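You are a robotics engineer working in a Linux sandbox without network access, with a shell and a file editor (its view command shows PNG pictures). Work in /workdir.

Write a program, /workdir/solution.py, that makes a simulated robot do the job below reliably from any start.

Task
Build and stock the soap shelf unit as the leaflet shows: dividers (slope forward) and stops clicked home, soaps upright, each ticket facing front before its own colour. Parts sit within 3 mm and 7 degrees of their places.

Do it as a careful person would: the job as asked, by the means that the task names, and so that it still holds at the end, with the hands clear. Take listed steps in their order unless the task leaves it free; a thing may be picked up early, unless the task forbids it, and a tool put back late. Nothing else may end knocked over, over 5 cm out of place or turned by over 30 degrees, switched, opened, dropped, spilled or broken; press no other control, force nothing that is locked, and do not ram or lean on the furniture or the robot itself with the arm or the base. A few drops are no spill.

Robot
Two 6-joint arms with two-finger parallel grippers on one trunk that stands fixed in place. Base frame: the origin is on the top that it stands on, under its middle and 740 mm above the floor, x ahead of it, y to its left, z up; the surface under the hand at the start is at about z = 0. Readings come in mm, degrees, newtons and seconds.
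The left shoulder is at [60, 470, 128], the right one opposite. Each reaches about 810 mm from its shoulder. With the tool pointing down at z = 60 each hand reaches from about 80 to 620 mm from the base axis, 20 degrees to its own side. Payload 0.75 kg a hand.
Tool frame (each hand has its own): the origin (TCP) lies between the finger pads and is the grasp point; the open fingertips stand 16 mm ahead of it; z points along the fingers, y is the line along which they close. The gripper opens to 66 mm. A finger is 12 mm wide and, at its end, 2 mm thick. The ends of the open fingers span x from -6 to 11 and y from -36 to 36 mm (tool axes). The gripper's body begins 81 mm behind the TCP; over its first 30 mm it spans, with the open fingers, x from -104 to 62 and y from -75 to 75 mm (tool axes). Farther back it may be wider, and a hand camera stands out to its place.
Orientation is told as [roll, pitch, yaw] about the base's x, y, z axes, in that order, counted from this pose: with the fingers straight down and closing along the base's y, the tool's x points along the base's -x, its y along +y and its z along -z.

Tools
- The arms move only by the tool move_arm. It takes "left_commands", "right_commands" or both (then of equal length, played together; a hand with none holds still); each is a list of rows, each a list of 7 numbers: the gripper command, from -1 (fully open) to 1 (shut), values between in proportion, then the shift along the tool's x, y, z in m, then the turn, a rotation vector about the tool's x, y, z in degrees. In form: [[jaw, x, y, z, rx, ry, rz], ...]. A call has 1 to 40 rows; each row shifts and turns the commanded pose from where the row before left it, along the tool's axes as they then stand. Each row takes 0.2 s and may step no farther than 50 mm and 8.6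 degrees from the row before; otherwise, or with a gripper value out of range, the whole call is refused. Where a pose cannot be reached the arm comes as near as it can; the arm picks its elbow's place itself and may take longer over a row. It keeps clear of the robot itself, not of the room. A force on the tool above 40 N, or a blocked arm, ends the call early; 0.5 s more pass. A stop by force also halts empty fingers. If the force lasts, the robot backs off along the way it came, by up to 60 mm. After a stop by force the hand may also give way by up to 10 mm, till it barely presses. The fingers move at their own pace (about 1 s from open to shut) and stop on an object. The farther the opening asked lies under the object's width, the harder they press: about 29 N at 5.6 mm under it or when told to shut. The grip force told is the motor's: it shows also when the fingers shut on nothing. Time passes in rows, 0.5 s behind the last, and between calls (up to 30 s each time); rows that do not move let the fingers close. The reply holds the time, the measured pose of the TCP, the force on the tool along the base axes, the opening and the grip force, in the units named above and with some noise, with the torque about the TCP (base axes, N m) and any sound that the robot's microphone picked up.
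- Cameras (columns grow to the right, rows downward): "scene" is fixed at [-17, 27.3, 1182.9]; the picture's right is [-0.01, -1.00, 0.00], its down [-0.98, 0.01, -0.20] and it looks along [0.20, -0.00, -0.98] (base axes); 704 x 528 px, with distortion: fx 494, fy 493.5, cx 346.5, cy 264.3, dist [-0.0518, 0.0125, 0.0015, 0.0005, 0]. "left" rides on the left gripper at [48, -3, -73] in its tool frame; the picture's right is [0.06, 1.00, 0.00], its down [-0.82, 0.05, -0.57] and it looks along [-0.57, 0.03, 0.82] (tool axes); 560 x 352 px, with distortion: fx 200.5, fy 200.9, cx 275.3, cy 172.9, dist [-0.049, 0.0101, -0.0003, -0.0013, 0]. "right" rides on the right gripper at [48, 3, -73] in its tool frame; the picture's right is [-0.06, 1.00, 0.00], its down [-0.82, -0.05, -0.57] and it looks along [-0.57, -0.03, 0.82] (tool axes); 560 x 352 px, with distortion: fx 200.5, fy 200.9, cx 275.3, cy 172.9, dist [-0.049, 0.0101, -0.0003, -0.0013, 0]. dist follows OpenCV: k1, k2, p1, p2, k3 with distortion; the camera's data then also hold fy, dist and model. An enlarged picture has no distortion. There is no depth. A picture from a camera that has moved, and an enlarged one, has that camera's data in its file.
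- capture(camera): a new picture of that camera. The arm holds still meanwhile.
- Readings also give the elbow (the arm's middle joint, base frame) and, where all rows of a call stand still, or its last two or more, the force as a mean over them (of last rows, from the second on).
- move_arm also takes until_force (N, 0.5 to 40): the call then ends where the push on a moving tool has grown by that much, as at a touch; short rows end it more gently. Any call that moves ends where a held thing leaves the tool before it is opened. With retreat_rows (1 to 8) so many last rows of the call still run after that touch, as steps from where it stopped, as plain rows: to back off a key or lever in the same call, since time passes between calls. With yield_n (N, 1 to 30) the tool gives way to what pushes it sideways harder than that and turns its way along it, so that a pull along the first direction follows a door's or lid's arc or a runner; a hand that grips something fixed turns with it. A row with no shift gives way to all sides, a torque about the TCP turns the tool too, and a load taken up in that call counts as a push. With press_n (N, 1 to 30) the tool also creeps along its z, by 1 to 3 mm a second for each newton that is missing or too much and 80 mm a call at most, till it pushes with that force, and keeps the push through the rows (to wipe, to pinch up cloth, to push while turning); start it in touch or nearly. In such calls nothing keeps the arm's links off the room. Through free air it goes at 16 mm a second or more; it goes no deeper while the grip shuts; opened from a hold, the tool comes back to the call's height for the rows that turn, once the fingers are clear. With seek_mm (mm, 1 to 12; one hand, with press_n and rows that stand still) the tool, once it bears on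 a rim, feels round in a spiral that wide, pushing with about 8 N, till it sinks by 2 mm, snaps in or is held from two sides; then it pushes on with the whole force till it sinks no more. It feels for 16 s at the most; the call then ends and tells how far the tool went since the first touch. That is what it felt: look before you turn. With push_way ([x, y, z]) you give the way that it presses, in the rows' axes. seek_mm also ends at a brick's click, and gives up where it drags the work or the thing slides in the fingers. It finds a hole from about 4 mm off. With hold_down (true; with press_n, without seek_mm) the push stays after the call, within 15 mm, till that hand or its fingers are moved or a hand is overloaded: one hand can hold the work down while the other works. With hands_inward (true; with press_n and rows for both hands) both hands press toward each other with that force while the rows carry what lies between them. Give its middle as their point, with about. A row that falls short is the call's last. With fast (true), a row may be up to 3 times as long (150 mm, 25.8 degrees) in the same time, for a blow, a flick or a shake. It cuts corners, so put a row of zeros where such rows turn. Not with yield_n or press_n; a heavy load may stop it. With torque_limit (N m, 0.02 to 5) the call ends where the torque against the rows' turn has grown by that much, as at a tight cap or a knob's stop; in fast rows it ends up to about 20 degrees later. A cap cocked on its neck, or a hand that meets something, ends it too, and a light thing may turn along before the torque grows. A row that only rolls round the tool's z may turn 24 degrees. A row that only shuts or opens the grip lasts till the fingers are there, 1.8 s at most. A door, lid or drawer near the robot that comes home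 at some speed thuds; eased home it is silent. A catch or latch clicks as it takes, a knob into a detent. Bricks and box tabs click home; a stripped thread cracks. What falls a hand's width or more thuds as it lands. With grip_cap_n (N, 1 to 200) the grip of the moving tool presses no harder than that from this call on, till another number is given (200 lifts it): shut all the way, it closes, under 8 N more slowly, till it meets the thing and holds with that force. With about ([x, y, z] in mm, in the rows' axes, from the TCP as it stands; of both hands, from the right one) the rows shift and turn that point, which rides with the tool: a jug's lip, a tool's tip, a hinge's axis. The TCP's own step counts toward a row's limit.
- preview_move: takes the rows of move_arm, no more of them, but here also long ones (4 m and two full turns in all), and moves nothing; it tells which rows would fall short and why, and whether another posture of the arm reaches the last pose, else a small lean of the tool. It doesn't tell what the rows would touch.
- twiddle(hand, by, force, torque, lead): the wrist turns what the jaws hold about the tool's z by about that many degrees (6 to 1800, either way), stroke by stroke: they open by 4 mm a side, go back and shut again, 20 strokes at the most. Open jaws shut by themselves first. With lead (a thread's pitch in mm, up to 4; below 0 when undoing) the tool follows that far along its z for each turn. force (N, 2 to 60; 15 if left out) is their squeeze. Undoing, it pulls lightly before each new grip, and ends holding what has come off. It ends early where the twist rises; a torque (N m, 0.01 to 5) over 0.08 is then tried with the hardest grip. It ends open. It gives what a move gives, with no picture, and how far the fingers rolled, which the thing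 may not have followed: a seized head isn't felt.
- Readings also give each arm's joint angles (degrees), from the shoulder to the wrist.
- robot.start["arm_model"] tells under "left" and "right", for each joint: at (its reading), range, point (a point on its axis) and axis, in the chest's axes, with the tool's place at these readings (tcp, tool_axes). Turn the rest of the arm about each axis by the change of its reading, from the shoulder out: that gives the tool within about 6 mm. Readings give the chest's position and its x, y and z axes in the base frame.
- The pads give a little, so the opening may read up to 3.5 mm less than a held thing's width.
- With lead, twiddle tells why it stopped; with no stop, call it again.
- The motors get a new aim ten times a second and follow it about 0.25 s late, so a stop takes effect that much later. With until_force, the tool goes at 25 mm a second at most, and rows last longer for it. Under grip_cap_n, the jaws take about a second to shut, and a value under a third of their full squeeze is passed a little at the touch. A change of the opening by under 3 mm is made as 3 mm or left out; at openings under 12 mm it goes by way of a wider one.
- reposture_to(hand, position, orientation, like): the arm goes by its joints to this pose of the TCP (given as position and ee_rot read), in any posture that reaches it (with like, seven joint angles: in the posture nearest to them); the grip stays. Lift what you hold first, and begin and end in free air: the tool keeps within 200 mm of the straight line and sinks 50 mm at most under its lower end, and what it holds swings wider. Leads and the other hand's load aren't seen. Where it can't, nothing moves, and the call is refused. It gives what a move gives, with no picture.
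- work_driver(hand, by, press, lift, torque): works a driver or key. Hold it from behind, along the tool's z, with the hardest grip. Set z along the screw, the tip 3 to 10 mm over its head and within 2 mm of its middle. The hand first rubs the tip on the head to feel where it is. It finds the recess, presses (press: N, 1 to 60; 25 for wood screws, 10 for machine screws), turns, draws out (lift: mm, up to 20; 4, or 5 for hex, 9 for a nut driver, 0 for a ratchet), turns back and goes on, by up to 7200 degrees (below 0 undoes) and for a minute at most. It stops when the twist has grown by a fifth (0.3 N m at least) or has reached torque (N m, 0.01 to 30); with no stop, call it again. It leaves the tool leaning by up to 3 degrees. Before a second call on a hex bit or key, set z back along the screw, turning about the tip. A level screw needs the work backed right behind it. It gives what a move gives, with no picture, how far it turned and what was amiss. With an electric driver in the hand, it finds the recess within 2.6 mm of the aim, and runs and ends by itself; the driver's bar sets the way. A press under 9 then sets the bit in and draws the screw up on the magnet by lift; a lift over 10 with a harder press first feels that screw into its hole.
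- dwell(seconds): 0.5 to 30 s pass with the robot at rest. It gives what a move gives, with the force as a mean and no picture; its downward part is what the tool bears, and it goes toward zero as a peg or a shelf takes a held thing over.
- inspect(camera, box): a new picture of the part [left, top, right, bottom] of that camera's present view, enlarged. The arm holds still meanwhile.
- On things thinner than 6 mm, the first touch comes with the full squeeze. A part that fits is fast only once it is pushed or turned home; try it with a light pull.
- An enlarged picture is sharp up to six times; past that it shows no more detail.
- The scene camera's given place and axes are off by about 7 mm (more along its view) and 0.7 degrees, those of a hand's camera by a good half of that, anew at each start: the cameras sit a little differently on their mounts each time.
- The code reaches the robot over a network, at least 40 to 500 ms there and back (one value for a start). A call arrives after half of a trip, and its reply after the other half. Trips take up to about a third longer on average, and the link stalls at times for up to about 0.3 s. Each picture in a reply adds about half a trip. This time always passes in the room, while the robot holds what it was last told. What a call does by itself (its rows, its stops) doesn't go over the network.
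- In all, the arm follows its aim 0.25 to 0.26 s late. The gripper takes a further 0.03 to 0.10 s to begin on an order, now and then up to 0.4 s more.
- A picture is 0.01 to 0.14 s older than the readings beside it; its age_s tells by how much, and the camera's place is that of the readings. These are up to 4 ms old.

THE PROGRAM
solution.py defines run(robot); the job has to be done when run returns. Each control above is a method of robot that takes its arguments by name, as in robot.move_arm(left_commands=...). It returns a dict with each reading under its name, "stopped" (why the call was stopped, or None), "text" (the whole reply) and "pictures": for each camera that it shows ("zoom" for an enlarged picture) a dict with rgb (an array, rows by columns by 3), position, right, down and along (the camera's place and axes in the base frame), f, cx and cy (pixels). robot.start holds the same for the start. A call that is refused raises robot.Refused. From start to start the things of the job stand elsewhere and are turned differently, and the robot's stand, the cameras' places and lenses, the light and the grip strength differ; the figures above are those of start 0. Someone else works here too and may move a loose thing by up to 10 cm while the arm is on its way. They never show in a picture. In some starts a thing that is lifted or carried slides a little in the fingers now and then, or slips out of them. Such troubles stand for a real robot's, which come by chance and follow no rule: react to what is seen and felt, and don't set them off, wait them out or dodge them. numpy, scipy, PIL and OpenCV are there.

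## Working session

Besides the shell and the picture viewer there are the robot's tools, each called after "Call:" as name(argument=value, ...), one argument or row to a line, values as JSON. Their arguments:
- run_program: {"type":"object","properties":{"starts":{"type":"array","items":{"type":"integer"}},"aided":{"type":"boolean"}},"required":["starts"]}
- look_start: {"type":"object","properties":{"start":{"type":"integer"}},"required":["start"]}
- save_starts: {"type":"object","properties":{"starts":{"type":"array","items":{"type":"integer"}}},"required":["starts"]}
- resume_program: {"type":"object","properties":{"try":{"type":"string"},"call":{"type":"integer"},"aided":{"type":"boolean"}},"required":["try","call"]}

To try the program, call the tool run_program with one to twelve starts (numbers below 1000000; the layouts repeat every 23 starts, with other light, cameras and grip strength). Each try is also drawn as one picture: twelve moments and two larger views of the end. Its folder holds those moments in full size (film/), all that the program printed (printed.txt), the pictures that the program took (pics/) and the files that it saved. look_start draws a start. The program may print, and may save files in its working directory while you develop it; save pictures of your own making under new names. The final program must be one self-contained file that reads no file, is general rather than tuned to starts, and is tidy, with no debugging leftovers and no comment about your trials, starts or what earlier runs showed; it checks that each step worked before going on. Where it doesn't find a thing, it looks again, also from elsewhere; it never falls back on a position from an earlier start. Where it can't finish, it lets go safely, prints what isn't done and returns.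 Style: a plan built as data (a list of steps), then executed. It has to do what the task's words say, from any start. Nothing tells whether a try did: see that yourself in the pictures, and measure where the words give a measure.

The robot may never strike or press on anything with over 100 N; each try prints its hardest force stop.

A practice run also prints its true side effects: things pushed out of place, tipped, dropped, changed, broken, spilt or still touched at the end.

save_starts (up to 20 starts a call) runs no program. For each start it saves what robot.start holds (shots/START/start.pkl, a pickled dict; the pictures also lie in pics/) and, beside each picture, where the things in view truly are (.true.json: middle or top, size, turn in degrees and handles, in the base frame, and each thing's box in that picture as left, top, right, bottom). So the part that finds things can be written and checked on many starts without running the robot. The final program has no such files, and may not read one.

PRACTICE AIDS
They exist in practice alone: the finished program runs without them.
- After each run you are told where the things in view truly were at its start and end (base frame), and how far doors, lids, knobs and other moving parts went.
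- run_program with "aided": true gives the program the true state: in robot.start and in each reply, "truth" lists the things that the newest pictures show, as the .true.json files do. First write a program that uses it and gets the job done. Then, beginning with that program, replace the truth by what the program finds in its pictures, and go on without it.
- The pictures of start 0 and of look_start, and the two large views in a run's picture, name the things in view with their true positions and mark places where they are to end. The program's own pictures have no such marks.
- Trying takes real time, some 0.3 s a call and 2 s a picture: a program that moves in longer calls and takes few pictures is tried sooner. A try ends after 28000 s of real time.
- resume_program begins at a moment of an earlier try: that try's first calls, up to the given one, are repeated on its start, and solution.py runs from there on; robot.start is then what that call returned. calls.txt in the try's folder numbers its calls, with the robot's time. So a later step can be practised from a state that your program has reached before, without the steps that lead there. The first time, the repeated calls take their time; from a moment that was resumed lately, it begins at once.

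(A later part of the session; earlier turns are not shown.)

Call:
run_program(
  starts=[0,6,9],
  aided=true,
)

```text
start 0: the program ran to its end; ended at 977 s after 715 calls; force stops 0; side effects: none; picture: runs/014_start0/film.png
truly, at the start (base frame, mm): green price ticket middle [132.0, 97.0, 23.0], turned -87.0 degrees; green soap carton middle [265.0, -370.0, 42.0], turned 88.0 degrees; green soap carton middle [381.0, -375.0, 42.0], turned 115.0 degrees; pink price ticket middle [136.0, 33.0, 23.0], turned -87.0 degrees; pink soap carton middle [181.0, -407.0, 42.0], turned -68.0 degrees; pink soap carton middle [413.0, -188.0, 42.0], turned -95.0 degrees; orange price ticket middle [129.0, 161.0, 23.0], turned -87.0 degrees; orange soap carton middle [292.0, -462.0, 42.0], turned 179.0 degrees; orange soap carton middle [404.0, -503.0, 42.0], turned 58.0 degrees; divider middle [262.0, 104.0, 35.0], turned -177.0 degrees; divider middle [298.0, 106.0, 35.0], turned -177.0 degrees; divider middle [334.0, 108.0, 35.0], turned -177.0 degrees; divider middle [370.0, 110.0, 35.0], turned -177.0 degrees; front stop middle [169.0, 163.0, 23.0], turned -87.0 degrees; back stop middle [216.0, 166.0, 36.0], turned -87.0 degrees; front stop middle [172.0, 99.0, 23.0], turned -87.0 degrees
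truly, at the end (base frame, mm): green price ticket middle [227.0, -86.0, 26.0], turned -90.0 degrees; green soap carton middle [299.0, -86.0, 60.0], turned 90.0 degrees; green soap carton middle [271.0, -85.0, 60.0], turned 90.0 degrees; pink price ticket middle [226.0, -150.0, 26.0], turned -90.0 degrees; pink soap carton middle [299.0, -151.0, 60.0], turned -90.0 degrees; pink soap carton middle [272.0, -149.0, 60.0], turned -91.0 degrees; orange price ticket middle [226.0, -214.0, 26.0], turned -90.0 degrees; orange soap carton middle [299.0, -215.0, 60.0], turned -90.0 degrees; orange soap carton middle [271.0, -213.0, 60.0], turned 90.0 degrees; divider middle [292.0, -246.0, 38.0], turned -90.0 degrees; divider middle [292.0, -182.0, 38.0], turned -90.0 degrees; divider middle [292.0, -118.0, 38.0], turned -90.0 degrees; divider middle [292.0, -54.0, 38.0], turned -90.0 degrees; front stop middle [255.0, -86.0, 26.0], turned -90.0 degrees; front stop middle [255.0, -150.0, 26.0], turned -90.0 degrees; back stop middle [323.0, -150.0, 39.0], turned -90.0 degrees

start 6: the program ran to its end; ended at 997 s after 793 calls; force stops 0; side effects: none; picture: runs/014_start6/film.png
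truly, at the start (base frame, mm): green price ticket middle [190.0, 225.0, 23.0], turned -95.0 degrees; green soap carton middle [344.0, -217.0, 42.0], turned 114.0 degrees; green soap carton middle [279.0, -429.0, 42.0], turned 129.0 degrees; pink price ticket middle [185.0, 161.0, 23.0], turned -95.0 degrees; pink soap carton middle [150.0, -205.0, 42.0], turned -8.0 degrees; pink soap carton middle [470.0, -257.0, 42.0], turned 176.0 degrees; orange price ticket middle [196.0, 289.0, 23.0], turned -95.0 degrees; orange soap carton middle [91.0, -25.0, 42.0], turned 44.0 degrees; orange soap carton middle [98.0, -324.0, 42.0], turned -138.0 degrees; divider middle [320.0, 214.0, 35.0], turned 175.0 degrees; divider middle [356.0, 211.0, 35.0], turned 175.0 degrees; divider middle [392.0, 208.0, 35.0], turned 175.0 degrees; divider middle [428.0, 205.0, 35.0], turned 175.0 degrees; front stop middle [236.0, 285.0, 23.0], turned -95.0 degrees; back stop middle [283.0, 281.0, 36.0], turned -95.0 degrees; front stop middle [230.0, 222.0, 23.0], turned -95.0 degrees
truly, at the end (base frame, mm): green price ticket middle [226.0, 14.0, 26.0], turned -89.0 degrees; green soap carton middle [271.0, 15.0, 60.0], turned 89.0 degrees; green soap carton middle [299.0, 14.0, 60.0], turned 90.0 degrees; pink price ticket middle [227.0, -50.0, 26.0], turned -90.0 degrees; pink soap carton middle [271.0, -49.0, 60.0], turned 90.0 degrees; pink soap carton middle [300.0, -51.0, 60.0], turned 90.0 degrees; orange price ticket middle [227.0, -114.0, 26.0], turned -90.0 degrees; orange soap carton middle [300.0, -114.0, 60.0], turned 90.0 degrees; orange soap carton middle [270.0, -114.0, 60.0], turned -90.0 degrees; divider middle [292.0, -146.0, 38.0], turned -90.0 degrees; divider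 middle [292.0, -82.0, 38.0], turned -90.0 degrees; divider middle [292.0, -18.0, 38.0], turned -90.0 degrees; divider middle [292.0, 46.0, 38.0], turned -90.0 degrees; front stop middle [255.0, 14.0, 26.0], turned -90.0 degrees; back stop middle [323.0, 14.0, 39.0], turned -90.0 degrees; front stop middle [255.0, -50.0, 26.0], turned -90.0 degrees

start 9: the program ran to its end; ended at 1040 s after 682 calls; force stops 0; side effects: none; picture: runs/014_start9/film.png
truly, at the start (base frame, mm): green price ticket middle [235.0, 199.0, 23.0], turned -88.0 degrees; green soap carton middle [320.0, -326.0, 42.0], turned 99.0 degrees; green soap carton middle [254.0, -248.0, 42.0], turned -65.0 degrees; pink price ticket middle [237.0, 135.0, 23.0], turned -88.0 degrees; pink soap carton middle [100.0, -230.0, 42.0], turned 156.0 degrees; pink soap carton middle [487.0, -313.0, 42.0], turned -103.0 degrees; orange price ticket middle [233.0, 263.0, 23.0], turned -88.0 degrees; orange soap carton middle [386.0, -138.0, 42.0], turned -87.0 degrees; orange soap carton middle [444.0, -61.0, 42.0], turned -4.0 degrees; divider middle [365.0, 204.0, 35.0], turned -178.0 degrees; divider middle [401.0, 205.0, 35.0], turned -178.0 degrees; divider middle [437.0, 206.0, 35.0], turned -178.0 degrees; divider middle [473.0, 208.0, 35.0], turned -178.0 degrees; front stop middle [273.0, 264.0, 23.0], turned -88.0 degrees; back stop middle [320.0, 266.0, 36.0], turned -88.0 degrees; front stop middle [275.0, 200.0, 23.0], turned -88.0 degrees
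truly, at the end (base frame, mm): green price ticket middle [226.0, 14.0, 26.0], turned -90.0 degrees; green soap carton middle [270.0, 14.0, 60.0], turned 90.0 degrees; green soap carton middle [299.0, 14.0, 60.0], turned -90.0 degrees; pink price ticket middle [226.0, -49.0, 26.0], turned -90.0 degrees; pink soap carton middle [300.0, -50.0, 60.0], turned 90.0 degrees; pink soap carton middle [271.0, -47.0, 60.0], turned -91.0 degrees; orange price ticket middle [226.0, -114.0, 26.0], turned -90.0 degrees; orange soap carton middle [271.0, -114.0, 60.0], turned -90.0 degrees; orange soap carton middle [299.0, -113.0, 60.0], turned -90.0 degrees; divider middle [292.0, -146.0, 38.0], turned -90.0 degrees; divider middle [292.0, -82.0, 38.0], turned -90.0 degrees; divider middle [292.0, -18.0, 38.0], turned -90.0 degrees; divider middle [292.0, 46.0, 38.0], turned -90.0 degrees; front stop middle [255.0, 14.0, 26.0], turned -90.0 degrees; back stop middle [323.0, 14.0, 39.0], turned -90.0 degrees; front stop middle [255.0, -50.0, 26.0], turned -90.0 degrees
```

```bash
cd /workdir; ls; ls runs | tail -20; wc -l src/*
```

```text
build.py
cal.pkl
coarse.pkl
dev.py
ed.py
exp
geofit.py
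lib.py
log.txt
m1.png
m2.png
mont.py
pics
runs
shots
solution.py
src
start0
007_start0
007_start4
007_start5
008_start5
009_start5
010_start5
011_start5
012_start4
012_start5
013_start0
013_start1
013_start2
013_start3
013_start6
013_start7
013_start8
013_start9
014_start0
014_start6
014_start9
  123 src/a_geometry.py
   91 src/b_picture.py
  211 src/c_models.py
  157 src/d_fitting.py
  135 src/e_survey.py
  110 src/f_finding.py
  211 src/g_arm.py
  222 src/h_room.py
  173 src/i_planning.py
  198 src/j_handling.py
  132 src/k_job.py
 1763 total
```

```bash
cd /workdir; for s in 0 6 9; do echo == $s; grep -E "TROUBLE|LOSE|RECOVER|!!|felt|seat|push" runs/014_start$s/log.txt | cut -c1-200 | head -70; done
```

```text
== 0
  54    88   push 5 [ 0.3  0.4  2.  -0.1 -0.1  0. ] [1.5 1.6 4.8]
  55    89   !! None snap []
  55    89   push 12 [ 0.6 -0.1  1.2  0.   0.   0.1] [ 3.7  2.8 21. ]
  56    90   push 0 [ 0.   0.  -0.1  0.   0.   0. ] [-1.  -2.7  0.4]
  56    90   seat True (0, 0) -0.51
  87   131   push 5 [ 1.3  0.8  2.5 -0.1 -0.1  0.2] [1.6 1.5 5.6]
  88   132   !! None snap []
  88   132   push 12 [ 1.1 -0.5  3.6 -0.2  0.   0.1] [ 3.1  3.8 13.6]
  89   134   push 0 [ 0.  -0.1  0.   0.   0.   0.1] [ 2.1 -0.4  0.2]
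  89   134   seat True (0, 0) -2.44
 116   170   push 5 [ 1.2  0.4  4.2 -0.4 -0.4  0.2] [-5.2 -5.5  3.2]
 117   172   !! None snap []
 117   172   push 12 [ 0.9  0.1  0.9 -0.1  0.   0.1] [ 0.9 -1.8 15.5]
 118   173   push 0 [ 0.   0.  -0.1  0.   0.   0. ] [ 0.   1.1 -1.3]
 118   173   seat True (0, 0) -0.25
 145   216   !! None snap []
 145   216   push 5 [ 1.3 -0.1  2.5  0.  -0.1  0.1] [  4.4 -11.4   6.6]
 146   218   push 0 [ 0.  -0.1  0.   0.1 -0.1  0. ] [  5.8 -19.2   3.1]
 146   218   seat True (0, 0) 0.52
 174   262   push 5 [ 0.9  0.1  2.1  0.1 -0.1 -0.1] [ 0.1 -1.3  0.1]
 175   263   push 12 [0.  0.  1.1 0.1 0.1 0.1] [ 6.1  5.6 12.4]
 176   264   !! None snap []
 176   264   push 18 [-0.5 -0.1  1.   0.1 -0.1  0.1] [ 6.4  6.1 22.5]
 177   266   push 0 [ 0.  -0.1 -0.1  0.1  0.1  0. ] [-0.4 -2.8 -4.7]
 177   266   seat True (0, 0) -0.07
 203   300   push 5 [ 0.2 -0.3  1.6  0.   0.   0.1] [0.6 0.9 7.3]
 204   301   push 12 [0.  0.1 0.2 0.  0.  0. ] [ 3.2  4.3 15. ]
 205   302   !! None snap []
 205   302   push 18 [ 0.1  0.1  1.1  0.1 -0.2  0.1] [ 7.7  9.2 24.4]
 206   303   push 0 [ 0.  -0.1 -0.2  0.1  0.   0.1] [-3.4 -4.5 -2. ]
 206   303   seat True (0, 0) -0.44
 232   342   push 5 [ 1.6 -0.2  3.5  0.   0.4  0. ] [ 2.2 -5.5  3.7]
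 233   343   push 0 [ 0.3 -0.1  0.4 -0.1  0.1  0. ] [ 0.7 -0.8  0.5]
 233   343   seat True (0, 0) -0.01
 260   384   push 5 [0.5 0.  1.9 0.1 0.2 0.1] [2.6 4.3 5.2]
 261   385   !! None snap []
 261   385   push 12 [-0.4 -0.3  2.   0.   0.   0.1] [ 2.7  3.3 12.9]
 262   386   push 0 [ 0.1  0.  -0.1  0.1  0.1  0. ] [ 0.5 -0.3 -6.2]
 262   386   seat True (0, 0) 0.29
 286   418   push 5 [ 0.2  0.5  1.8 -0.1  0.1  0.1] [-1.2 -2.2  6.5]
 287   419   push 12 [0.1 0.1 0.2 0.  0.  0. ] [ 3.1  3.7 17.4]
 288   420   !! None snap []
 288   420   push 18 [ 0.  -0.2  1.   0.   0.   0. ] [ 5.3  5.8 22.4]
 289   421   push 0 [ 0.2 -0.1 -0.1  0.2 -0.1  0. ] [8.  7.9 2.1]
 289   421   seat True (0, 0) -0.30
 314   454   push 5 [ 0.  -0.2  0.2  0.1 -0.1  0. ] [ 2.4  1.6 14.3]
 315   456   push 12 [0.  0.  0.2 0.  0.  0.1] [ 3.6  3.8 21.2]
 316   457   !! None snap []
 316   457   push 18 [ 0.8 -0.1  0.9 -0.1 -0.1  0.2] [-1.9 -1.6 20.8]
 317   458   push 0 [ 0.  -0.1 -0.1  0.1  0.1  0. ] [1.7 0.1 4.7]
 317   458   seat True (0, 0) 0.72
 347   497   push 5 [ 2.3  0.7  3.2 -0.4  0.5  0.2] [-0.2  0.   3.9]
 348   498   push 12 [ 0.9  0.1  1.4 -0.3  0.1 -0.2] [ 1.2  2.2 10.3]
 349   499   push 18 [ 0.2 -0.2  0.1 -0.2 -0.2  0.1] [-1.3  2.1 18. ]
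 350   500   !! None snap []
 350   500   push 24 [ 0.3  0.2  1.2 -0.3 -0.2 -0.1] [-1.2  1.3 18.3]
 351   501   push 0 [-0.2 -0.1 -0.1  0.   0.1  0.1] [ 2.4  0.2 -5.6]
 351   501   seat True (0, 0) -0.85
 380   540   push 5 [-0.1  0.3  0.   0.  -0.2  0.2] [-1.1 -0.9  4.8]
 381   541   push 0 [ 0.4  0.9  0.  -0.4  0.2 -0.1] [-4.2 -3.  -4.8]
 381   541   seat False (0, 0) 8.06
 387   547   push 5 [-0.1  0.   0.  -0.1 -0.1  0.1] [1.4 1.6 6.7]
 388   548   felt [ 0.   0.  -0.5  0.   0.   0. ]
 392   553   push 5 [ 1.6 -0.5  1.5  0.1  0.1  0.2] [4.  2.8 3.6]
 393   554   push 0 [ 0.2  0.  -0.1  0.   0.   0. ] [-1.1 -1.2 -4.2]
 393   554   seat False (0, 0) 4.62
 398   560   push 5 [-0.2  0.   0.1  0.   0.   0.1] [ 1.3 -0.1 10.5]
 399   561   push 0 [-0.1  0.3 -0.1 -0.1  0.   0. ] [-0.7 -2.4 -1.9]
 399   561   seat False (0, 2) 7.97
 405   567   push 5 [ 0.2  0.2  0.8 -0.1  0.   0.1] [2.7 3.  6.6]
== 6
  50    74   push 0 [0.4 0.2 0.4 0.  0.  0. ] [-5.2 10.3 -4. ]
  50    74   seat True (0, 0) 2.60
  76   110   push 5 [-0.1 -0.1  0.  -0.1  0.   0.2] [-1.9 -3.1 14.2]
  77   111   push 0 [ 0.3 -0.8  2.3  0.3  0.3 -0.1] [-4.1 -6.  -3.3]
  77   111   seat False (0, 0) 4.97
  83   116   push 5 [0.2 0.  0.6 0.  0.1 0. ] [-1.8 -3.6  7.8]
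  84   117   felt [ 0.   0.  -0.6  0.   0.   0. ]
  88   121   push 5 [ 0.7 -0.4  2.7  0.   0.1  0. ] [-0.8  0.8  5.3]
  89   122   !! None snap []
  89   122   push 12 [ 0.   0.4  1.3 -0.1 -0.1 -0.1] [ 5.8  7.5 18.7]
  90   123   push 0 [0.  0.1 0.  0.  0.  0. ] [3.9 5.6 2.2]
  90   123   seat True (0, 0) -0.62
 117   159   push 5 [0.5 0.3 2.6 0.  0.1 0.1] [ 3.1 -6.8  8.3]
 118   160   push 0 [ 0.1  0.  -0.1  0.   0.   0. ] [ 2.8 -6.7  0.4]
 118   160   seat True (0, 0) 1.16
 144   194   push 5 [ 0.7 -0.7  2.3  0.1  0.1  0. ] [-2.3 -2.5  6.4]
 145   194   !! None snap []
 145   194   push 12 [0.6 0.6 1.3 0.1 0.1 0. ] [ 4.1  4.9 18.2]
 146   196   push 0 [ 0.1  0.   0.   0.   0.  -0.1] [ 1.4  2.5 -2.6]
 146   196   seat True (0, 0) -0.22
 172   230   push 5 [ 0.1  0.6  1.7 -0.1  0.   0. ] [-2.1  2.2  7.4]
 173   231   !! None snap []
 173   231   push 12 [-0.1 -0.3  1.2  0.1 -0.1  0. ] [ 1.1 -2.1 13.8]
 174   232   push 0 [ 0.   0.1 -0.2  0.   0.   0. ] [-4.   6.4 -3.5]
 174   232   seat True (0, 0) 0.22
 198   261   push 5 [ 0.1  0.2  2.7 -0.1  0.1  0. ] [ 3.  -4.9  7.5]
 199   262   !! None snap []
 199   262   push 12 [-0.5 -0.2  1.5  0.1 -0.1  0. ] [ 5.5 -8.7 18.6]
 200   263   push 0 [ 0.  -0.2 -0.2  0.2  0.   0. ] [  5.7 -10.9   4.1]
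 200   263   seat True (0, 0) -0.04
 223   290   push 0 [-0.1  0.   0.   0.   0.   0.1] [0.  0.6 0.2]
 223   290   seat True (0, 0) 2.98
 251   328   push 5 [ 0.7  0.6  4.6 -0.3  0.3  0. ] [-0.1  0.8  4.7]
 252   329   !! None snap []
 252   329   push 12 [-0.3 -0.3  1.2  0.1  0.   0.1] [ 2.6  5.2 16.1]
 253   330   push 0 [-0.1  0.1  0.   0.1  0.   0. ] [1.9 1.1 0.1]
 253   330   seat True (0, 0) 0.55
 279   365   !! None snap []
 279   365   push 5 [ 0.5 -0.1  1.4  0.1  0.   0. ] [ 1.2 -2.7 10.5]
 280   366   push 0 [ 0.1  0.  -0.2 -0.1  0.   0. ] [-3.3 11.3 -4.7]
 280   366   seat True (0, 0) 1.12
 305   396   push 5 [0.1 0.  1.8 0.1 0.2 0. ] [ 1.1 -2.3  9.8]
 306   397   !! None snap []
 306   397   push 12 [-0.5  0.1  1.3 -0.1 -0.1  0. ] [-3.4  6.7 13.2]
 307   398   push 0 [ 0.1  0.  -0.2  0.   0.1  0. ] [-5.9 18.2 -5. ]
 307   398   seat True (0, 0) 0.08
 335   439   push 5 [-0.1  0.2  0.  -0.1 -0.1  0.1] [-0.3 -0.6 12.5]
 336   440   push 0 [-0.1  0.2  0.1  0.   0.1  0.1] [ 0.2 -0.8 -1.3]
 336   440   seat False (0, 0) 8.33
 342   445   push 5 [ 0.   0.   0.1  0.  -0.1  0.2] [0.1 1.8 9.8]
 343   446   felt [0.  0.  0.4 0.  0.  0. ]
 347   450   push 5 [0.  0.1 0.1 0.  0.  0.1] [ 2.9  0.2 12.2]
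 348   451   push 0 [-0.2 -0.2  0.1  0.1  0.  -0.1] [2.7 1.6 1.2]
 348   451   seat False (0, 0) 9.12
 354   456   push 5 [ 0.1  0.1 -0.1 -0.1 -0.1  0.3] [ 4.3  3.5 14.7]
 355   457   push 0 [-0.1  0.2  0.   0.   0.   0. ] [4.5 2.7 2. ]
 355   457   seat False (0, 2) 8.61
 362   463   push 5 [ 0.2  0.7 -0.2 -0.1 -0.2 -0.1] [-0.1 -1.2 11.7]
 363   464   push 0 [0.  0.  0.  0.1 0.  0.3] [ 3.   2.4 -0.4]
 363   464   seat False (0, -2) 8.87
 369   469   push 5 [ 0.  -0.1  0.  -0.1  0.   0.1] [ 3.7  0.4 14.8]
 370   470   push 0 [-0.1  0.1  0.1  0.1  0.   0. ] [2.8 1.7 0.7]
 370   470   seat False (1.5, 0) 8.76
 376   475   push 5 [ 2.5  1.1  2.6 -0.3  0.1  0.3] [2.7 3.5 4.7]
 377   476   push 12 [ 1.2  0.9  1.6 -0.2  0.2 -0.2] [ 2.6  4.4 12. ]
 378   477   !! None snap []
 378   477   push 18 [ 0.4 -0.2  0.7  0.  -0.1  0.2] [ 5.3  6.4 18. ]
 379   478   push 0 [-0.1 -0.3  0.1  0.1  0.   0. ] [ 0.2  0.5 -3.9]
 379   478   seat True (-1.5, 0) -0.05
 405   513   push 5 [ 0.5  0.   1.7  0.  -0.1 -0.1] [  6.6 -13.3  14. ]
== 9
  49    86   push 5 [0.5 0.4 2.3 0.1 0.1 0. ] [-1.7  5.2  1.3]
  50    87   push 0 [-0.2 -0.2 -0.1  0.1 -0.1  0. ] [  7.9 -15.3   5.5]
  50    87   seat True (0, 0) 1.56
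  74   127   push 5 [ 0.8 -0.3  1.3  0.   0.  -0.1] [ 3.2  5.5 13.8]
  75   128   push 12 [ 0.1 -0.2  0.2  0.   0.   0. ] [ 3.6  6.8 19.8]
  76   129   !! None snap []
  76   129   push 18 [0.5 0.7 1.2 0.  0.  0. ] [ 1.9  3.2 22.9]
  77   130   push 0 [ 0.   0.  -0.2  0.  -0.1  0. ] [-3.6 -6.1 -3.3]
  77   130   seat True (0, 0) 3.41
 101   169   push 0 [0.3 0.2 0.6 0.  0.1 0. ] [-0.6  0.4 -1.4]
 101   169   seat True (0, 0) 2.66
 125   207   push 5 [ 0.4 -0.3  2.4  0.1  0.1  0. ] [2.2 3.4 4.4]
 126   208   push 12 [0.  0.2 0.7 0.  0.  0. ] [ 1.4  2.9 14.4]
 127   209   !! None snap []
 127   209   push 18 [ 0.2  0.3  1.2 -0.1  0.1  0. ] [ 2.2  6.3 21.9]
 128   210   push 0 [ 0.1  0.  -0.2  0.   0.   0. ] [-2.5 -4.1 -3.5]
 128   210   seat True (0, 0) -0.73
 152   249   !! None snap []
 152   249   push 5 [ 0.5  0.2  2.  -0.1  0.1  0. ] [-0.7  0.   9.8]
 153   250   push 0 [-0.2  0.2 -0.1  0.   0.   0. ] [-4.6 12.4 -5.3]
 153   250   seat True (0, 0) 0.55
 176   284   !! None snap []
 176   284   push 5 [0.5 0.  2.8 0.  0.  0.1] [ 2.1 -7.1 10.9]
 177   285   push 0 [-0.1  0.1 -0.1  0.   0.   0. ] [ 1.1 -2.9  1.1]
 177   285   seat True (0, 0) -0.07
 200   318   push 0 [ 0.4 -0.1  0.5  0.   0.1  0. ] [-2.5  6.4 -1. ]
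 200   318   seat True (0, 0) 2.58
 224   358   push 5 [0.1 0.  0.1 0.  0.  0. ] [ 1.7  1.7 15.1]
 225   359   push 0 [ 0.1  0.1 -0.1  0.   0.   0. ] [-0.1 -0.6  0.3]
 225   359   seat False (0, 0) 7.88
 231   366   push 5 [-0.4  0.4  0.4  0.1 -0.1  0. ] [ 1.3  3.1 12.9]
 232   367   felt [ 0.   0.  -1.5  0.   0.   0. ]
 235   371   push 5 [0.3 0.2 0.3 0.  0.  0. ] [ 1.3  1.  11.8]
 236   372   push 0 [0.6 0.  0.9 0.  0.1 0. ] [-0.6 -1.8 -1.3]
 236   372   seat False (0, 0) 5.78
 243   379   push 5 [ 0.1  0.1  0.   0.   0.  -0.1] [ 2.6  6.5 14.9]
 244   380   push 0 [ 0.   0.1 -0.1  0.   0.  -0.1] [ 0.2 -1.1 -0.6]
 244   380   seat False (0, 2) 8.50
 250   387   push 5 [0.2 0.1 0.9 0.  0.  0. ] [3.8 6.7 9.1]
 251   388   push 12 [-0.1  0.   0.2  0.   0.   0. ] [ 4.3  7.5 19.6]
 252   389   push 18 [ 0.   0.   0.1  0.  -0.1  0. ] [ 2.5  6.7 23.7]
 253   390   !! None snap []
 253   390   push 24 [-0.9 -0.1  1.2  0.  -0.2  0. ] [ 3.2  5.1 25.6]
 254   391   push 0 [ 0.1 -0.1 -0.2  0.1  0.   0. ] [ 0.5  0.6 -2.5]
 254   391   seat True (0, -2) 1.15
 279   431   push 5 [ 0.1 -0.4  2.5  0.   0.   0. ] [-2.1  6.9  3.9]
 280   432   !! None snap []
 280   432   push 12 [-0.1  0.1  2.1  0.1  0.  -0.1] [ 0.5 -0.9 11.8]
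 281   433   push 0 [ 0.1  0.2 -0.1  0.   0.  -0.1] [-1.6  3.8 -3.3]
 281   433   seat True (0, 0) 0.42
 305   467   !! None snap []
 305   467   push 5 [-0.6  0.1  2.2 -0.1  0.   0. ] [ 2.6 -8.4 12. ]
 306   468   push 0 [ 0.1  0.2 -0.1  0.   0.   0. ] [-4.2  8.9 -2.6]
 306   468   seat True (0, 0) 0.76
 336   517   push 5 [ 1.2  0.2  1.5 -0.1  0.2  0. ] [ 0.7 -0.1  8. ]
 337   518   push 12 [ 0.  -0.1  0.3  0.   0.   0.1] [ 5.6  3.4 19.7]
 338   520   !! None snap []
 338   520   push 18 [ 0.1 -0.3  0.9  0.  -0.1  0.1] [ 2.5  3.8 17.8]
 339   521   push 0 [ 0.  -0.1 -0.1  0.1  0.1 -0.1] [-3.3 -3.9 -4.1]
 339   521   seat True (0, 0) -0.80
 364   561   push 5 [ 1.  -0.1  2.8  0.4  0.1 -0.1] [ 2.8 -5.9 10.4]
 365   562   push 12 [-0.1 -0.1  0.1  0.  -0.1  0. ] [ 3.2 -7.9 16.6]
 366   564   !! None snap []
 366   564   push 18 [ 0.4 -0.3  0.9  0.1 -0.1 -0.1] [  5.6 -11.7  22.8]
 367   565   push 0 [ 0.1  0.4 -0.2 -0.1 -0.2  0.1] [  7.1 -12.1   7.5]
 367   565   seat True (0, 0) -0.16
 391   601   push 5 [-0.3  0.2  2.4 -0.3  0.   0. ] [-0.8  0.2  6.6]
 392   602   push 12 [0.  0.2 0.2 0.  0.1 0. ] [  5.7 -10.6  19. ]
 393   603   !! None snap []
 393   603   push 18 [ 0.3  0.3  1.  -0.1  0.2  0. ] [  5.2 -10.5  23.1]
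```

```bash
cd /workdir; cat src/a_geometry.py src/b_picture.py src/c_models.py
```

```text
import collections
import contextlib
import functools
import itertools
import math
from dataclasses import dataclass, replace

import cv2
import numpy as np
from scipy.optimize import least_squares
from scipy.spatial import ConvexHull
from scipy.spatial.transform import Rotation


# ---------------------------------------------------------------- geometry (mm, degrees)

def turn(axis, degrees):
    """Rotation matrix about the coordinate axis 0, 1 or 2."""
    c, s = math.cos(math.radians(degrees)), math.sin(math.radians(degrees))
    i, j = (axis + 1) % 3, (axis + 2) % 3
    m = np.eye(3)
    m[i, i], m[i, j], m[j, i], m[j, j] = c, -s, s, c
    return m


def frame(position=(0, 0, 0), rotation=None):
    t = np.eye(4)
    t[:3, 3] = position
    if rotation is not None:
        t[:3, :3] = rotation
    return t


def flat(x, y, yaw=0.0, z=0.0):
    return frame((x, y, z), turn(2, yaw))


def inverse(t):
    return frame(-t[:3, :3].T @ t[:3, 3], t[:3, :3].T)


def apply(t, points):
    return np.asarray(points, float) @ t[:3, :3].T + t[:3, 3]


def twist(six):
    """Frame from a shift and a rotation vector."""
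    return frame(six[:3], cv2.Rodrigues(np.radians(np.asarray(six[3:], float)))[0])


def untwist(t):
    return np.r_[t[:3, 3], Rotation.from_matrix(t[:3, :3]).as_rotvec(degrees=True)]


def shifted(t, offset):
    return frame(t[:3, 3] + offset, t[:3, :3])


def yaw_of(t):
    return math.degrees(math.atan2(t[1, 0], t[0, 0]))


def levelled(t):
    return flat(t[0, 3], t[1, 3], yaw_of(t))


def distance(a, b):
    return float(np.linalg.norm(a[:3, 3] - b[:3, 3]))


def wrap(degrees, period=360.0):
    return (degrees + period / 2) % period - period / 2


def unit(v):
    return v / np.maximum(np.linalg.norm(v, axis=-1, keepdims=True), 1e-9)


def between(a, b, share):
    step = untwist(inverse(a) @ b)
    return a @ twist(step * share)


DOWN = np.diag([-1.0, 1.0, -1.0])


# ---------------------------------------------------------------- arm kinematics

UPPER_ARM = np.array([60.0, 0.0, 300.0])
FOREARM = 300.0
HAND = 200.0
JOINT_AXES = (2, 1, 1, 2, 1, 2)
JOINT_LOW = np.array([-172.0, -100.0, 4.0, -172.0, -102.0, -172.0])
JOINT_HIGH = np.array([172.0, 68.0, 174.0, 172.0, 123.0, 172.0])


def chain(shoulder, q):
    """Tool frame, joint points and joint axes for the joint angles q."""
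    links = (None, UPPER_ARM, (0, 0, FOREARM), None, (0, 0, HAND), None)
    rotation, point = np.eye(3), np.array(shoulder, float)
    points, axes = [], []
    for axis, angle, link in zip(JOINT_AXES, q, links):
        points.append(point)
        axes.append(rotation[:, axis])
        rotation = rotation @ turn(axis, angle)
        if link is not None:
            point = point + rotation @ link
    return frame(point, rotation), np.array(points), np.array(axes)


def joints_for(shoulder, tool):
    """Joint angles (elbow up, wrist unflipped) of a tool frame; out of reach, the elbow is straight."""
    wrist = tool[:3, 3] - HAND * tool[:3, 2] - shoulder
    upper, span = np.linalg.norm(UPPER_ARM), np.linalg.norm(wrist)
    bend = (span ** 2 - upper ** 2 - FOREARM ** 2) / (2 * upper * FOREARM)
    bend = math.acos(np.clip(bend, -1, 1))
    crook = math.atan2(UPPER_ARM[0], UPPER_ARM[2])
    lean = math.atan2(math.hypot(wrist[0], wrist[1]), wrist[2])
    lean -= math.atan2(FOREARM * math.sin(bend), upper + FOREARM * math.cos(bend))
    q = np.degrees([math.atan2(wrist[1], wrist[0]), lean - crook, bend + crook])
    m = (turn(2, q[0]) @ turn(1, q[1] + q[2])).T @ tool[:3, :3]
    hand = (math.atan2(m[1, 2], m[0, 2]), math.acos(np.clip(m[2, 2], -1, 1)), math.atan2(m[2, 1], -m[2, 0]))
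    return np.r_[q, np.degrees(hand)]
# ---------------------------------------------------------------- pictures

class Picture:
    """A picture with its lens and its camera's frame as read."""

    def __init__(self, data):
        self.rgb = np.ascontiguousarray(data["rgb"], dtype=np.uint8)
        axes = np.array([data["right"], data["down"], data["along"]], float).T
        self.pose = frame(data["position"], Rotation.from_matrix(axes).as_matrix())
        self.focal = np.array([data["f"], data.get("fy", data["f"])], float)
        self.centre = np.array([data["cx"], data["cy"]], float)
        self.lens = np.array(data.get("dist", np.zeros(5)), float)
        self.size = np.array(self.rgb.shape[1::-1])
        self.tones = tones_of(self.rgb)

    def project(self, points):
        """Pixels of points given in the camera's frame."""
        depth = np.maximum(points[..., 2], 1e-3)
        x, y = np.clip(points[..., 0] / depth, -3, 3), np.clip(points[..., 1] / depth, -3, 3)
        k1, k2, p1, p2, k3 = self.lens
        r = x * x + y * y
        swell = 1 + r * (k1 + r * (k2 + r * k3))
        bent = (x * swell + 2 * p1 * x * y + p2 * (r + 2 * x * x), y * swell + 2 * p2 * x * y + p1 * (r + 2 * y * y))
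        return np.stack(bent, -1) * self.focal + self.centre

    def rays(self, pixels):
        """Directions, in the camera's frame, of pixels."""
        pixels = np.asarray(pixels, float)
        rays = np.concatenate([(pixels - self.centre) / self.focal, np.ones(pixels.shape[:-1] + (1,))], -1)
        for _ in range(8 if self.lens.any() else 0):
            rays[..., :2] += (pixels - self.project(rays)) / self.focal
        return rays

    def holds(self, pixels, margin=2.0):
        return np.all((pixels >= margin) & (pixels <= self.size - 1 - margin), -1)

    def sample(self, pixels, image=None):
        """Values of an image (the tones by default) at pixels of any array shape."""
        image = self.tones if image is None else image
        spots = np.asarray(pixels, np.float32).reshape(-1, 2)
        padded = np.zeros((-(-len(spots) // 512) * 512 or 512, 2), np.float32)
        padded[:len(spots)] = spots
        found = cv2.remap(image, padded.reshape(-1, 512, 2), None, cv2.INTER_LINEAR, borderMode=cv2.BORDER_REPLICATE)
        return found.reshape((-1,) + image.shape[2:])[:len(spots)].reshape(np.shape(pixels)[:-1] + image.shape[2:])


def tones_of(rgb):
    """Brightness and two colour channels: warm and green."""
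    r, g, b = np.moveaxis(rgb.astype(np.float32) + 4, -1, 0)
    return np.dstack([(r + g + b) / 3, r - b, g - (r + b) / 2])


@dataclass
class Grid:
    """A level grid of cells in some frame: rows run along x, columns along y."""
    low: tuple
    high: tuple
    step: float

    def points(self, z):
        x, y = (np.arange(a, b + 1e-6, self.step) for a, b in zip(self.low, self.high))
        x, y = np.meshgrid(x, y, indexing="ij")
        return np.dstack([x, y, np.full_like(x, z)])

    def place(self, row, column):
        return self.low[0] + row * self.step, self.low[1] + column * self.step


def from_above(picture, camera, grid, z, image=None):
    """The picture laid on a level plane, and the cells that it covers."""
    points = apply(inverse(camera), grid.points(z))
    pixels = picture.project(points)
    return picture.sample(pixels, image), picture.holds(pixels) & (points[..., 2] > 10)


def best_match(image, grid, pattern, yaws, reach, within=np.inf):
    """Score and level frame at which a pattern (a function of x, y) agrees best with a laid-out image."""
    half = int(reach / grid.step)
    offsets = np.arange(-half, half + 1) * grid.step
    x, y = np.meshgrid(offsets, offsets, indexing="ij")
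    padded = cv2.copyMakeBorder(image.astype(np.float32), half, half, half, half, cv2.BORDER_CONSTANT, value=0)
    outside = np.linalg.norm(grid.points(0.0), axis=-1) > within
    best = (-np.inf, None)
    for yaw in yaws:
        c, s = math.cos(math.radians(yaw)), math.sin(math.radians(yaw))
        scores = cv2.matchTemplate(padded, pattern(c * x + s * y, c * y - s * x).astype(np.float32), cv2.TM_CCORR)
        scores[outside] = -np.inf
        row, column = np.unravel_index(np.argmax(scores), scores.shape)
        if scores[row, column] > best[0]:
            best = (float(scores[row, column]), flat(*grid.place(row, column), yaw))
    return best
# ---------------------------------------------------------------- shapes of the things

# Rough tones (log brightness against the table, warm, green) of each material's top and side.
TONES = {
    "table": ((0.0, -0.1, 0.0), (0.0, -0.1, 0.0)),
    "base": ((0.0, -0.15, 0.0), (-0.9, 0.1, 0.2)),
    "slot": ((-1.5, -0.1, 0.0), (-1.5, -0.1, 0.0)),
    "wood": ((0.15, 0.65, 0.0), (-0.5, 0.7, 0.0)),
    "white": ((0.75, 0.0, 0.0), (0.0, 0.15, 0.0)),
    "grey": ((0.5, -0.1, 0.0), (-0.25, 0.1, 0.0)),
    "dark": ((-0.35, -0.1, 0.0), (-1.0, 0.1, 0.0)),
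    "green": ((0.2, 0.1, 0.55), (-0.6, 0.15, 0.8)),
    "pink": ((0.5, 0.35, -0.4), (-0.25, 0.45, -0.55)),
    "orange": ((0.4, 1.05, 0.0), (-0.35, 1.4, -0.05)),
    "black": ((-1.3, 0.0, 0.0), (-1.3, 0.0, 0.0)),
    "unsure": ((-2.0, 0.0, 0.0), (-2.0, 0.0, 0.0)),
}
TONE_INDEX = {name: 2 * i for i, name in enumerate(TONES)}
COLOURS = ("green", "pink", "orange")
CHAMFER = 1.2


def contrast_between(one, other):
    """How the tones rise across an edge between two (material, face). Coloured things are told by colour alone."""
    a, b = (math.exp(TONES[name][face][0]) * np.r_[1, TONES[name][face][1:]] for name, face in (one, other))
    rise = (a - b) / (a[0] + b[0]) * (2, 3, 3)
    if one[0] == other[0]:
        return unit(rise) * (one[0] in ("base", "wood"))
    if one[0] in COLOURS or other[0] in COLOURS:
        return 1.3 * unit(np.r_[0, a[1:] / a[0] - b[1:] / b[0]])
    return unit(rise) * (np.linalg.norm(rise) > 0.3)


FACES = list(itertools.product(TONES, (0, 1)))
CONTRASTS = np.array([[contrast_between(one, other) for other in FACES] for one in FACES], np.float32)


class Solid:
    """A convex body with its faces, and points along its edges."""

    def __init__(self, corners, material, slots=(), spacing=1.5, edges=True):
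        self.corners = np.array(corners, float)
        self.slots = np.array(slots, float).reshape(-1, 4)
        self.planes = np.unique(np.round(ConvexHull(self.corners).equations, 6) + 0.0, axis=0)
        self.tones = TONE_INDEX[material] + (self.planes[:, 2] < 0.5)
        on = np.abs(self.corners @ self.planes[:, :3].T + self.planes[:, 3]) < 1e-2
        count = len(self.corners) if edges else 0
        lines = [(self.corners[i], self.corners[j]) for i in range(count) for j in range(i) if (on[i] & on[j]).sum() > 1]
        self.directions = np.unique(np.round([unit(b - a) for a, b in lines], 3).reshape(-1, 3), axis=0)
        top = self.corners[:, 2].max()
        for x, y, half_x, half_y in self.slots:
            for wider in (0, CHAMFER):
                rim = [np.array([x + i * (half_x + wider), y + j * (half_y + wider), top - CHAMFER + wider])
                       for i, j in ((1, 1), (1, -1), (-1, -1), (-1, 1))]
                lines += [(rim[i], rim[i - 1]) for i in range(4)]
        points, ways, numbers = [np.zeros((0, 3))], [np.zeros((0, 3))], [np.zeros(0, int)]
        for number, (a, b) in enumerate(lines):
            count = max(2, int(np.linalg.norm(b - a) / spacing))
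            points.append(a + (b - a) * ((np.arange(count) + 0.5) / count)[:, None])
            ways.append(np.tile(unit(b - a), (count, 1)))
            numbers.append(np.full(count, number))
        self.points, self.ways, self.lines = (np.concatenate(part) for part in (points, ways, numbers))

    def depth(self, points):
        """Distance of points from the body, at the least; below zero inside."""
        return (points @ self.planes[:, :3].T + self.planes[:, 3]).max(-1)

    def hit(self, origin, rays):
        """Ray lengths to the surface (inf on a miss) and the tones found there."""
        slope = rays @ self.planes[:, :3].T
        slope[np.abs(slope) < 1e-9] = 1e-9
        length = -(self.planes[:, :3] @ origin + self.planes[:, 3]) / slope
        entry = np.where(slope < 0, length, -np.inf)
        face, near = entry.argmax(1), entry.max(1)
        near = np.where((near < np.where(slope > 0, length, np.inf).min(1)) & (near > 0), near, np.inf)
        tones = self.tones[face]
        if len(self.slots):
            deeper = near + CHAMFER / np.maximum(-rays[:, 2], 1e-3)
            entered = self.in_slot(origin + rays * np.minimum(near, 1e6)[:, None], CHAMFER)
            sunk = entered & self.in_slot(origin + rays * np.minimum(deeper, 1e6)[:, None], 0)
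            near, tones = np.where(entered, deeper, near), np.where(sunk, TONE_INDEX["slot"], tones)
        return near, tones

    def in_slot(self, points, wider):
        return np.all(np.abs(points[:, None, :2] - self.slots[:, :2]) < self.slots[:, 2:] + wider, -1).any(1)


def block(xs, ys, zs, material, **options):
    return Solid([(x, y, z) for x in xs for y in ys for z in zs], material, **options)


@dataclass(frozen=True, eq=False)
class Shape:
    """A part's body. Its frame lies in the middle of its foot: x across its faces, z up."""
    kind: str
    solids: tuple
    thickness: float
    length: float
    height: float

    @property
    def clicks(self):
        return self.kind not in ("ticket", "soap")


def plate_shape(kind, material, thickness, length, height, *extras):
    body = block((-thickness / 2, thickness / 2), (-length / 2, length / 2), (0, height), material)
    return Shape(kind, (body,) + extras, thickness, length, height)


DIVIDER_OUTLINE = ((-50, 0), (50, 0), (50, 30), (14, 58), (-46, 58), (-50, 54))
DIVIDER = Shape("divider", (Solid([(x, y, z) for x in (-2, 2) for y, z in DIVIDER_OUTLINE], "white"),), 4, 100, 58)
FRONT_STOP = plate_shape("front stop", "grey", 4, 48, 34)
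RIB = Solid([(x, y, z) for y in (-1.5, 1.5) for x, z in ((2, 10), (16, 10), (2, 40))], "dark")
BACK_STOP = plate_shape("back stop", "dark", 4, 36, 60, RIB)
TICKETS = {colour: plate_shape("ticket", colour, 3, 48, 34) for colour in COLOURS}
SOAP_BANDS = tuple(block(xs, (-26.6, 26.6), (0.3, 16), "white") for xs in ((-13.35, -13.1), (13.1, 13.35)))
SOAPS = {colour: Shape("soap", (block((-13.3, 13.3), (-26.7, 26.7), (0.2, 83.7), colour),) + SOAP_BANDS, 27, 54, 84)
         for colour in COLOURS}

TABLE = block((-3000, 3000), (-3000, 3000), (-50, 0), "table", edges=False)

# The base's frame lies on the table under its middle, x toward its back, y to the left.
DECK = 18.0
SLOT_FLOOR = 9.0
LANES = (64.0, 0.0, -64.0)
DIVIDER_YS = (96.0, 32.0, -32.0, -96.0)
DIVIDER_X, BACK_STOP_X, FRONT_STOP_X, TICKET_X = 9.1, 33.2, -28.0, -57.1
RIM = 0.3
BASE_SLOTS = [(DIVIDER_X, y, 50 + RIM, 2 + RIM) for y in DIVIDER_YS] + [
    (x, y, shape.thickness / 2 + RIM, shape.length / 2 + RIM) for y in LANES
    for x, shape in ((BACK_STOP_X, BACK_STOP), (FRONT_STOP_X, FRONT_STOP), (TICKET_X, TICKETS["green"]))]
BASE = block((-72, 72), (-112, 112), (0, DECK), "base", slots=BASE_SLOTS)

# The rack's frame lies on the table under its middle ticket, x toward the dividers.
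RACK_TOP, RACK_FLOOR = 14.0, 6.0
RACK = block((-17, 255), (-98, 98), (0, RACK_TOP), "wood", spacing=2.5)
RACK_DIVIDER_XS = (130.0, 166.0, 202.0, 238.0)
RACK_FRONT_STOP_X, RACK_BACK_STOP_X = 40.0, 80.0


def wedge(material, *sections, **options):
    """Convex body through rectangles (z, xs, ys)."""
    return Solid([(x, y, z) for z, xs, ys in sections for x in xs for y in ys], material, **options)


# The hand in the tool's frame: one finger with the grip shut, and the body behind the fingers.
TIP = 16.0
FINGER_END, FINGER_WAIST = (TIP, (-1.1, 9.1), (0, 1.4)), (-24, (-14.8, 17.2), (3.9, 19.5))
FINGER_ROOT = wedge("unsure", (-22, (-15, 18), (3.7, 20)), (-50, (-27, 28), (6.5, 37)), (-81, (-27, 28), (9, 42)), spacing=4)
FINGER_SEEN = (wedge("black", FINGER_END, FINGER_WAIST, spacing=1.0), FINGER_ROOT)
FINGER = (wedge("unsure", (TIP, (-6, 10), (-0.4, 2.2)), (-24, (-16, 18), (3.3, 20.3)), spacing=3), FINGER_ROOT)
HAND_BODY = (block((-45, 62), (-75, 75), (-220, -81), "unsure", spacing=50),
             block((-104, -45), (-30, 30), (-150, -81), "unsure", spacing=50),
             block((34, 62), (-16, 16), (-81, -66), "unsure", spacing=50))
PINCH = np.array([3.0, 0.0, 12.0])


def fingers(opening, solids=FINGER):
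    """Both fingers as (solid, frame in the tool)."""
    sides = frame((0, opening / 2, 0)), frame((0, -opening / 2, 0), np.diag([1.0, -1.0, 1.0]))
    return [(solid, side) for side in sides for solid in solids]


def hand(opening):
    return fingers(opening) + [(solid, np.eye(4)) for solid in HAND_BODY]


def placed(shape, pose):
    return [(solid, pose) for solid in shape.solids]


def moved(t, bodies):
    return [(solid, t @ pose) for solid, pose in bodies]


def gap(body, other):
    """The widest gap between two convex bodies along any axis that could part them."""
    (a, b), t = (body[0], other[0]), inverse(other[1]) @ body[1]
    crossed = np.cross((a.directions @ t[:3, :3].T)[:, None], b.directions).reshape(-1, 3)
    axes = np.vstack([a.planes[:, :3] @ t[:3, :3].T, b.planes[:, :3], unit(crossed[np.abs(crossed).max(1) > 0.05])])
    first, second = apply(t, a.corners) @ axes.T, b.corners @ axes.T
    return np.maximum(first.min(0) - second.max(0), second.min(0) - first.max(0)).max()


class Obstacles:
    """Bodies to keep clear of."""

    def __init__(self, bodies):
        self.bodies = bodies
        corners = [apply(pose, solid.corners) for solid, pose in bodies]
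        self.low, self.high = np.array([c.min(0) for c in corners]), np.array([c.max(0) for c in corners])

    def clearance(self, bodies, enough):
        """The least gap to some moving bodies, or `enough` where it is wider."""
        for solid, pose in bodies:
            corners = apply(pose, solid.corners)
            apart = np.maximum(self.low - corners.max(0), corners.min(0) - self.high).max(1)
            for index in np.flatnonzero(apart < enough):
                enough = min(enough, gap((solid, pose), self.bodies[index]))
        return enough


def cast(rays, bodies):
    """Lengths and tones of what the camera's rays meet first among bodies in the camera's frame."""
    nearest, tones = np.full(len(rays), np.inf), np.zeros(len(rays), int)
    for solid, pose in bodies:
        length, tone = solid.hit(-pose[:3, 3] @ pose[:3, :3], rays @ pose[:3, :3])
        closer = length < nearest
        nearest[closer], tones[closer] = length[closer], tone[closer]
    return nearest, tones
```

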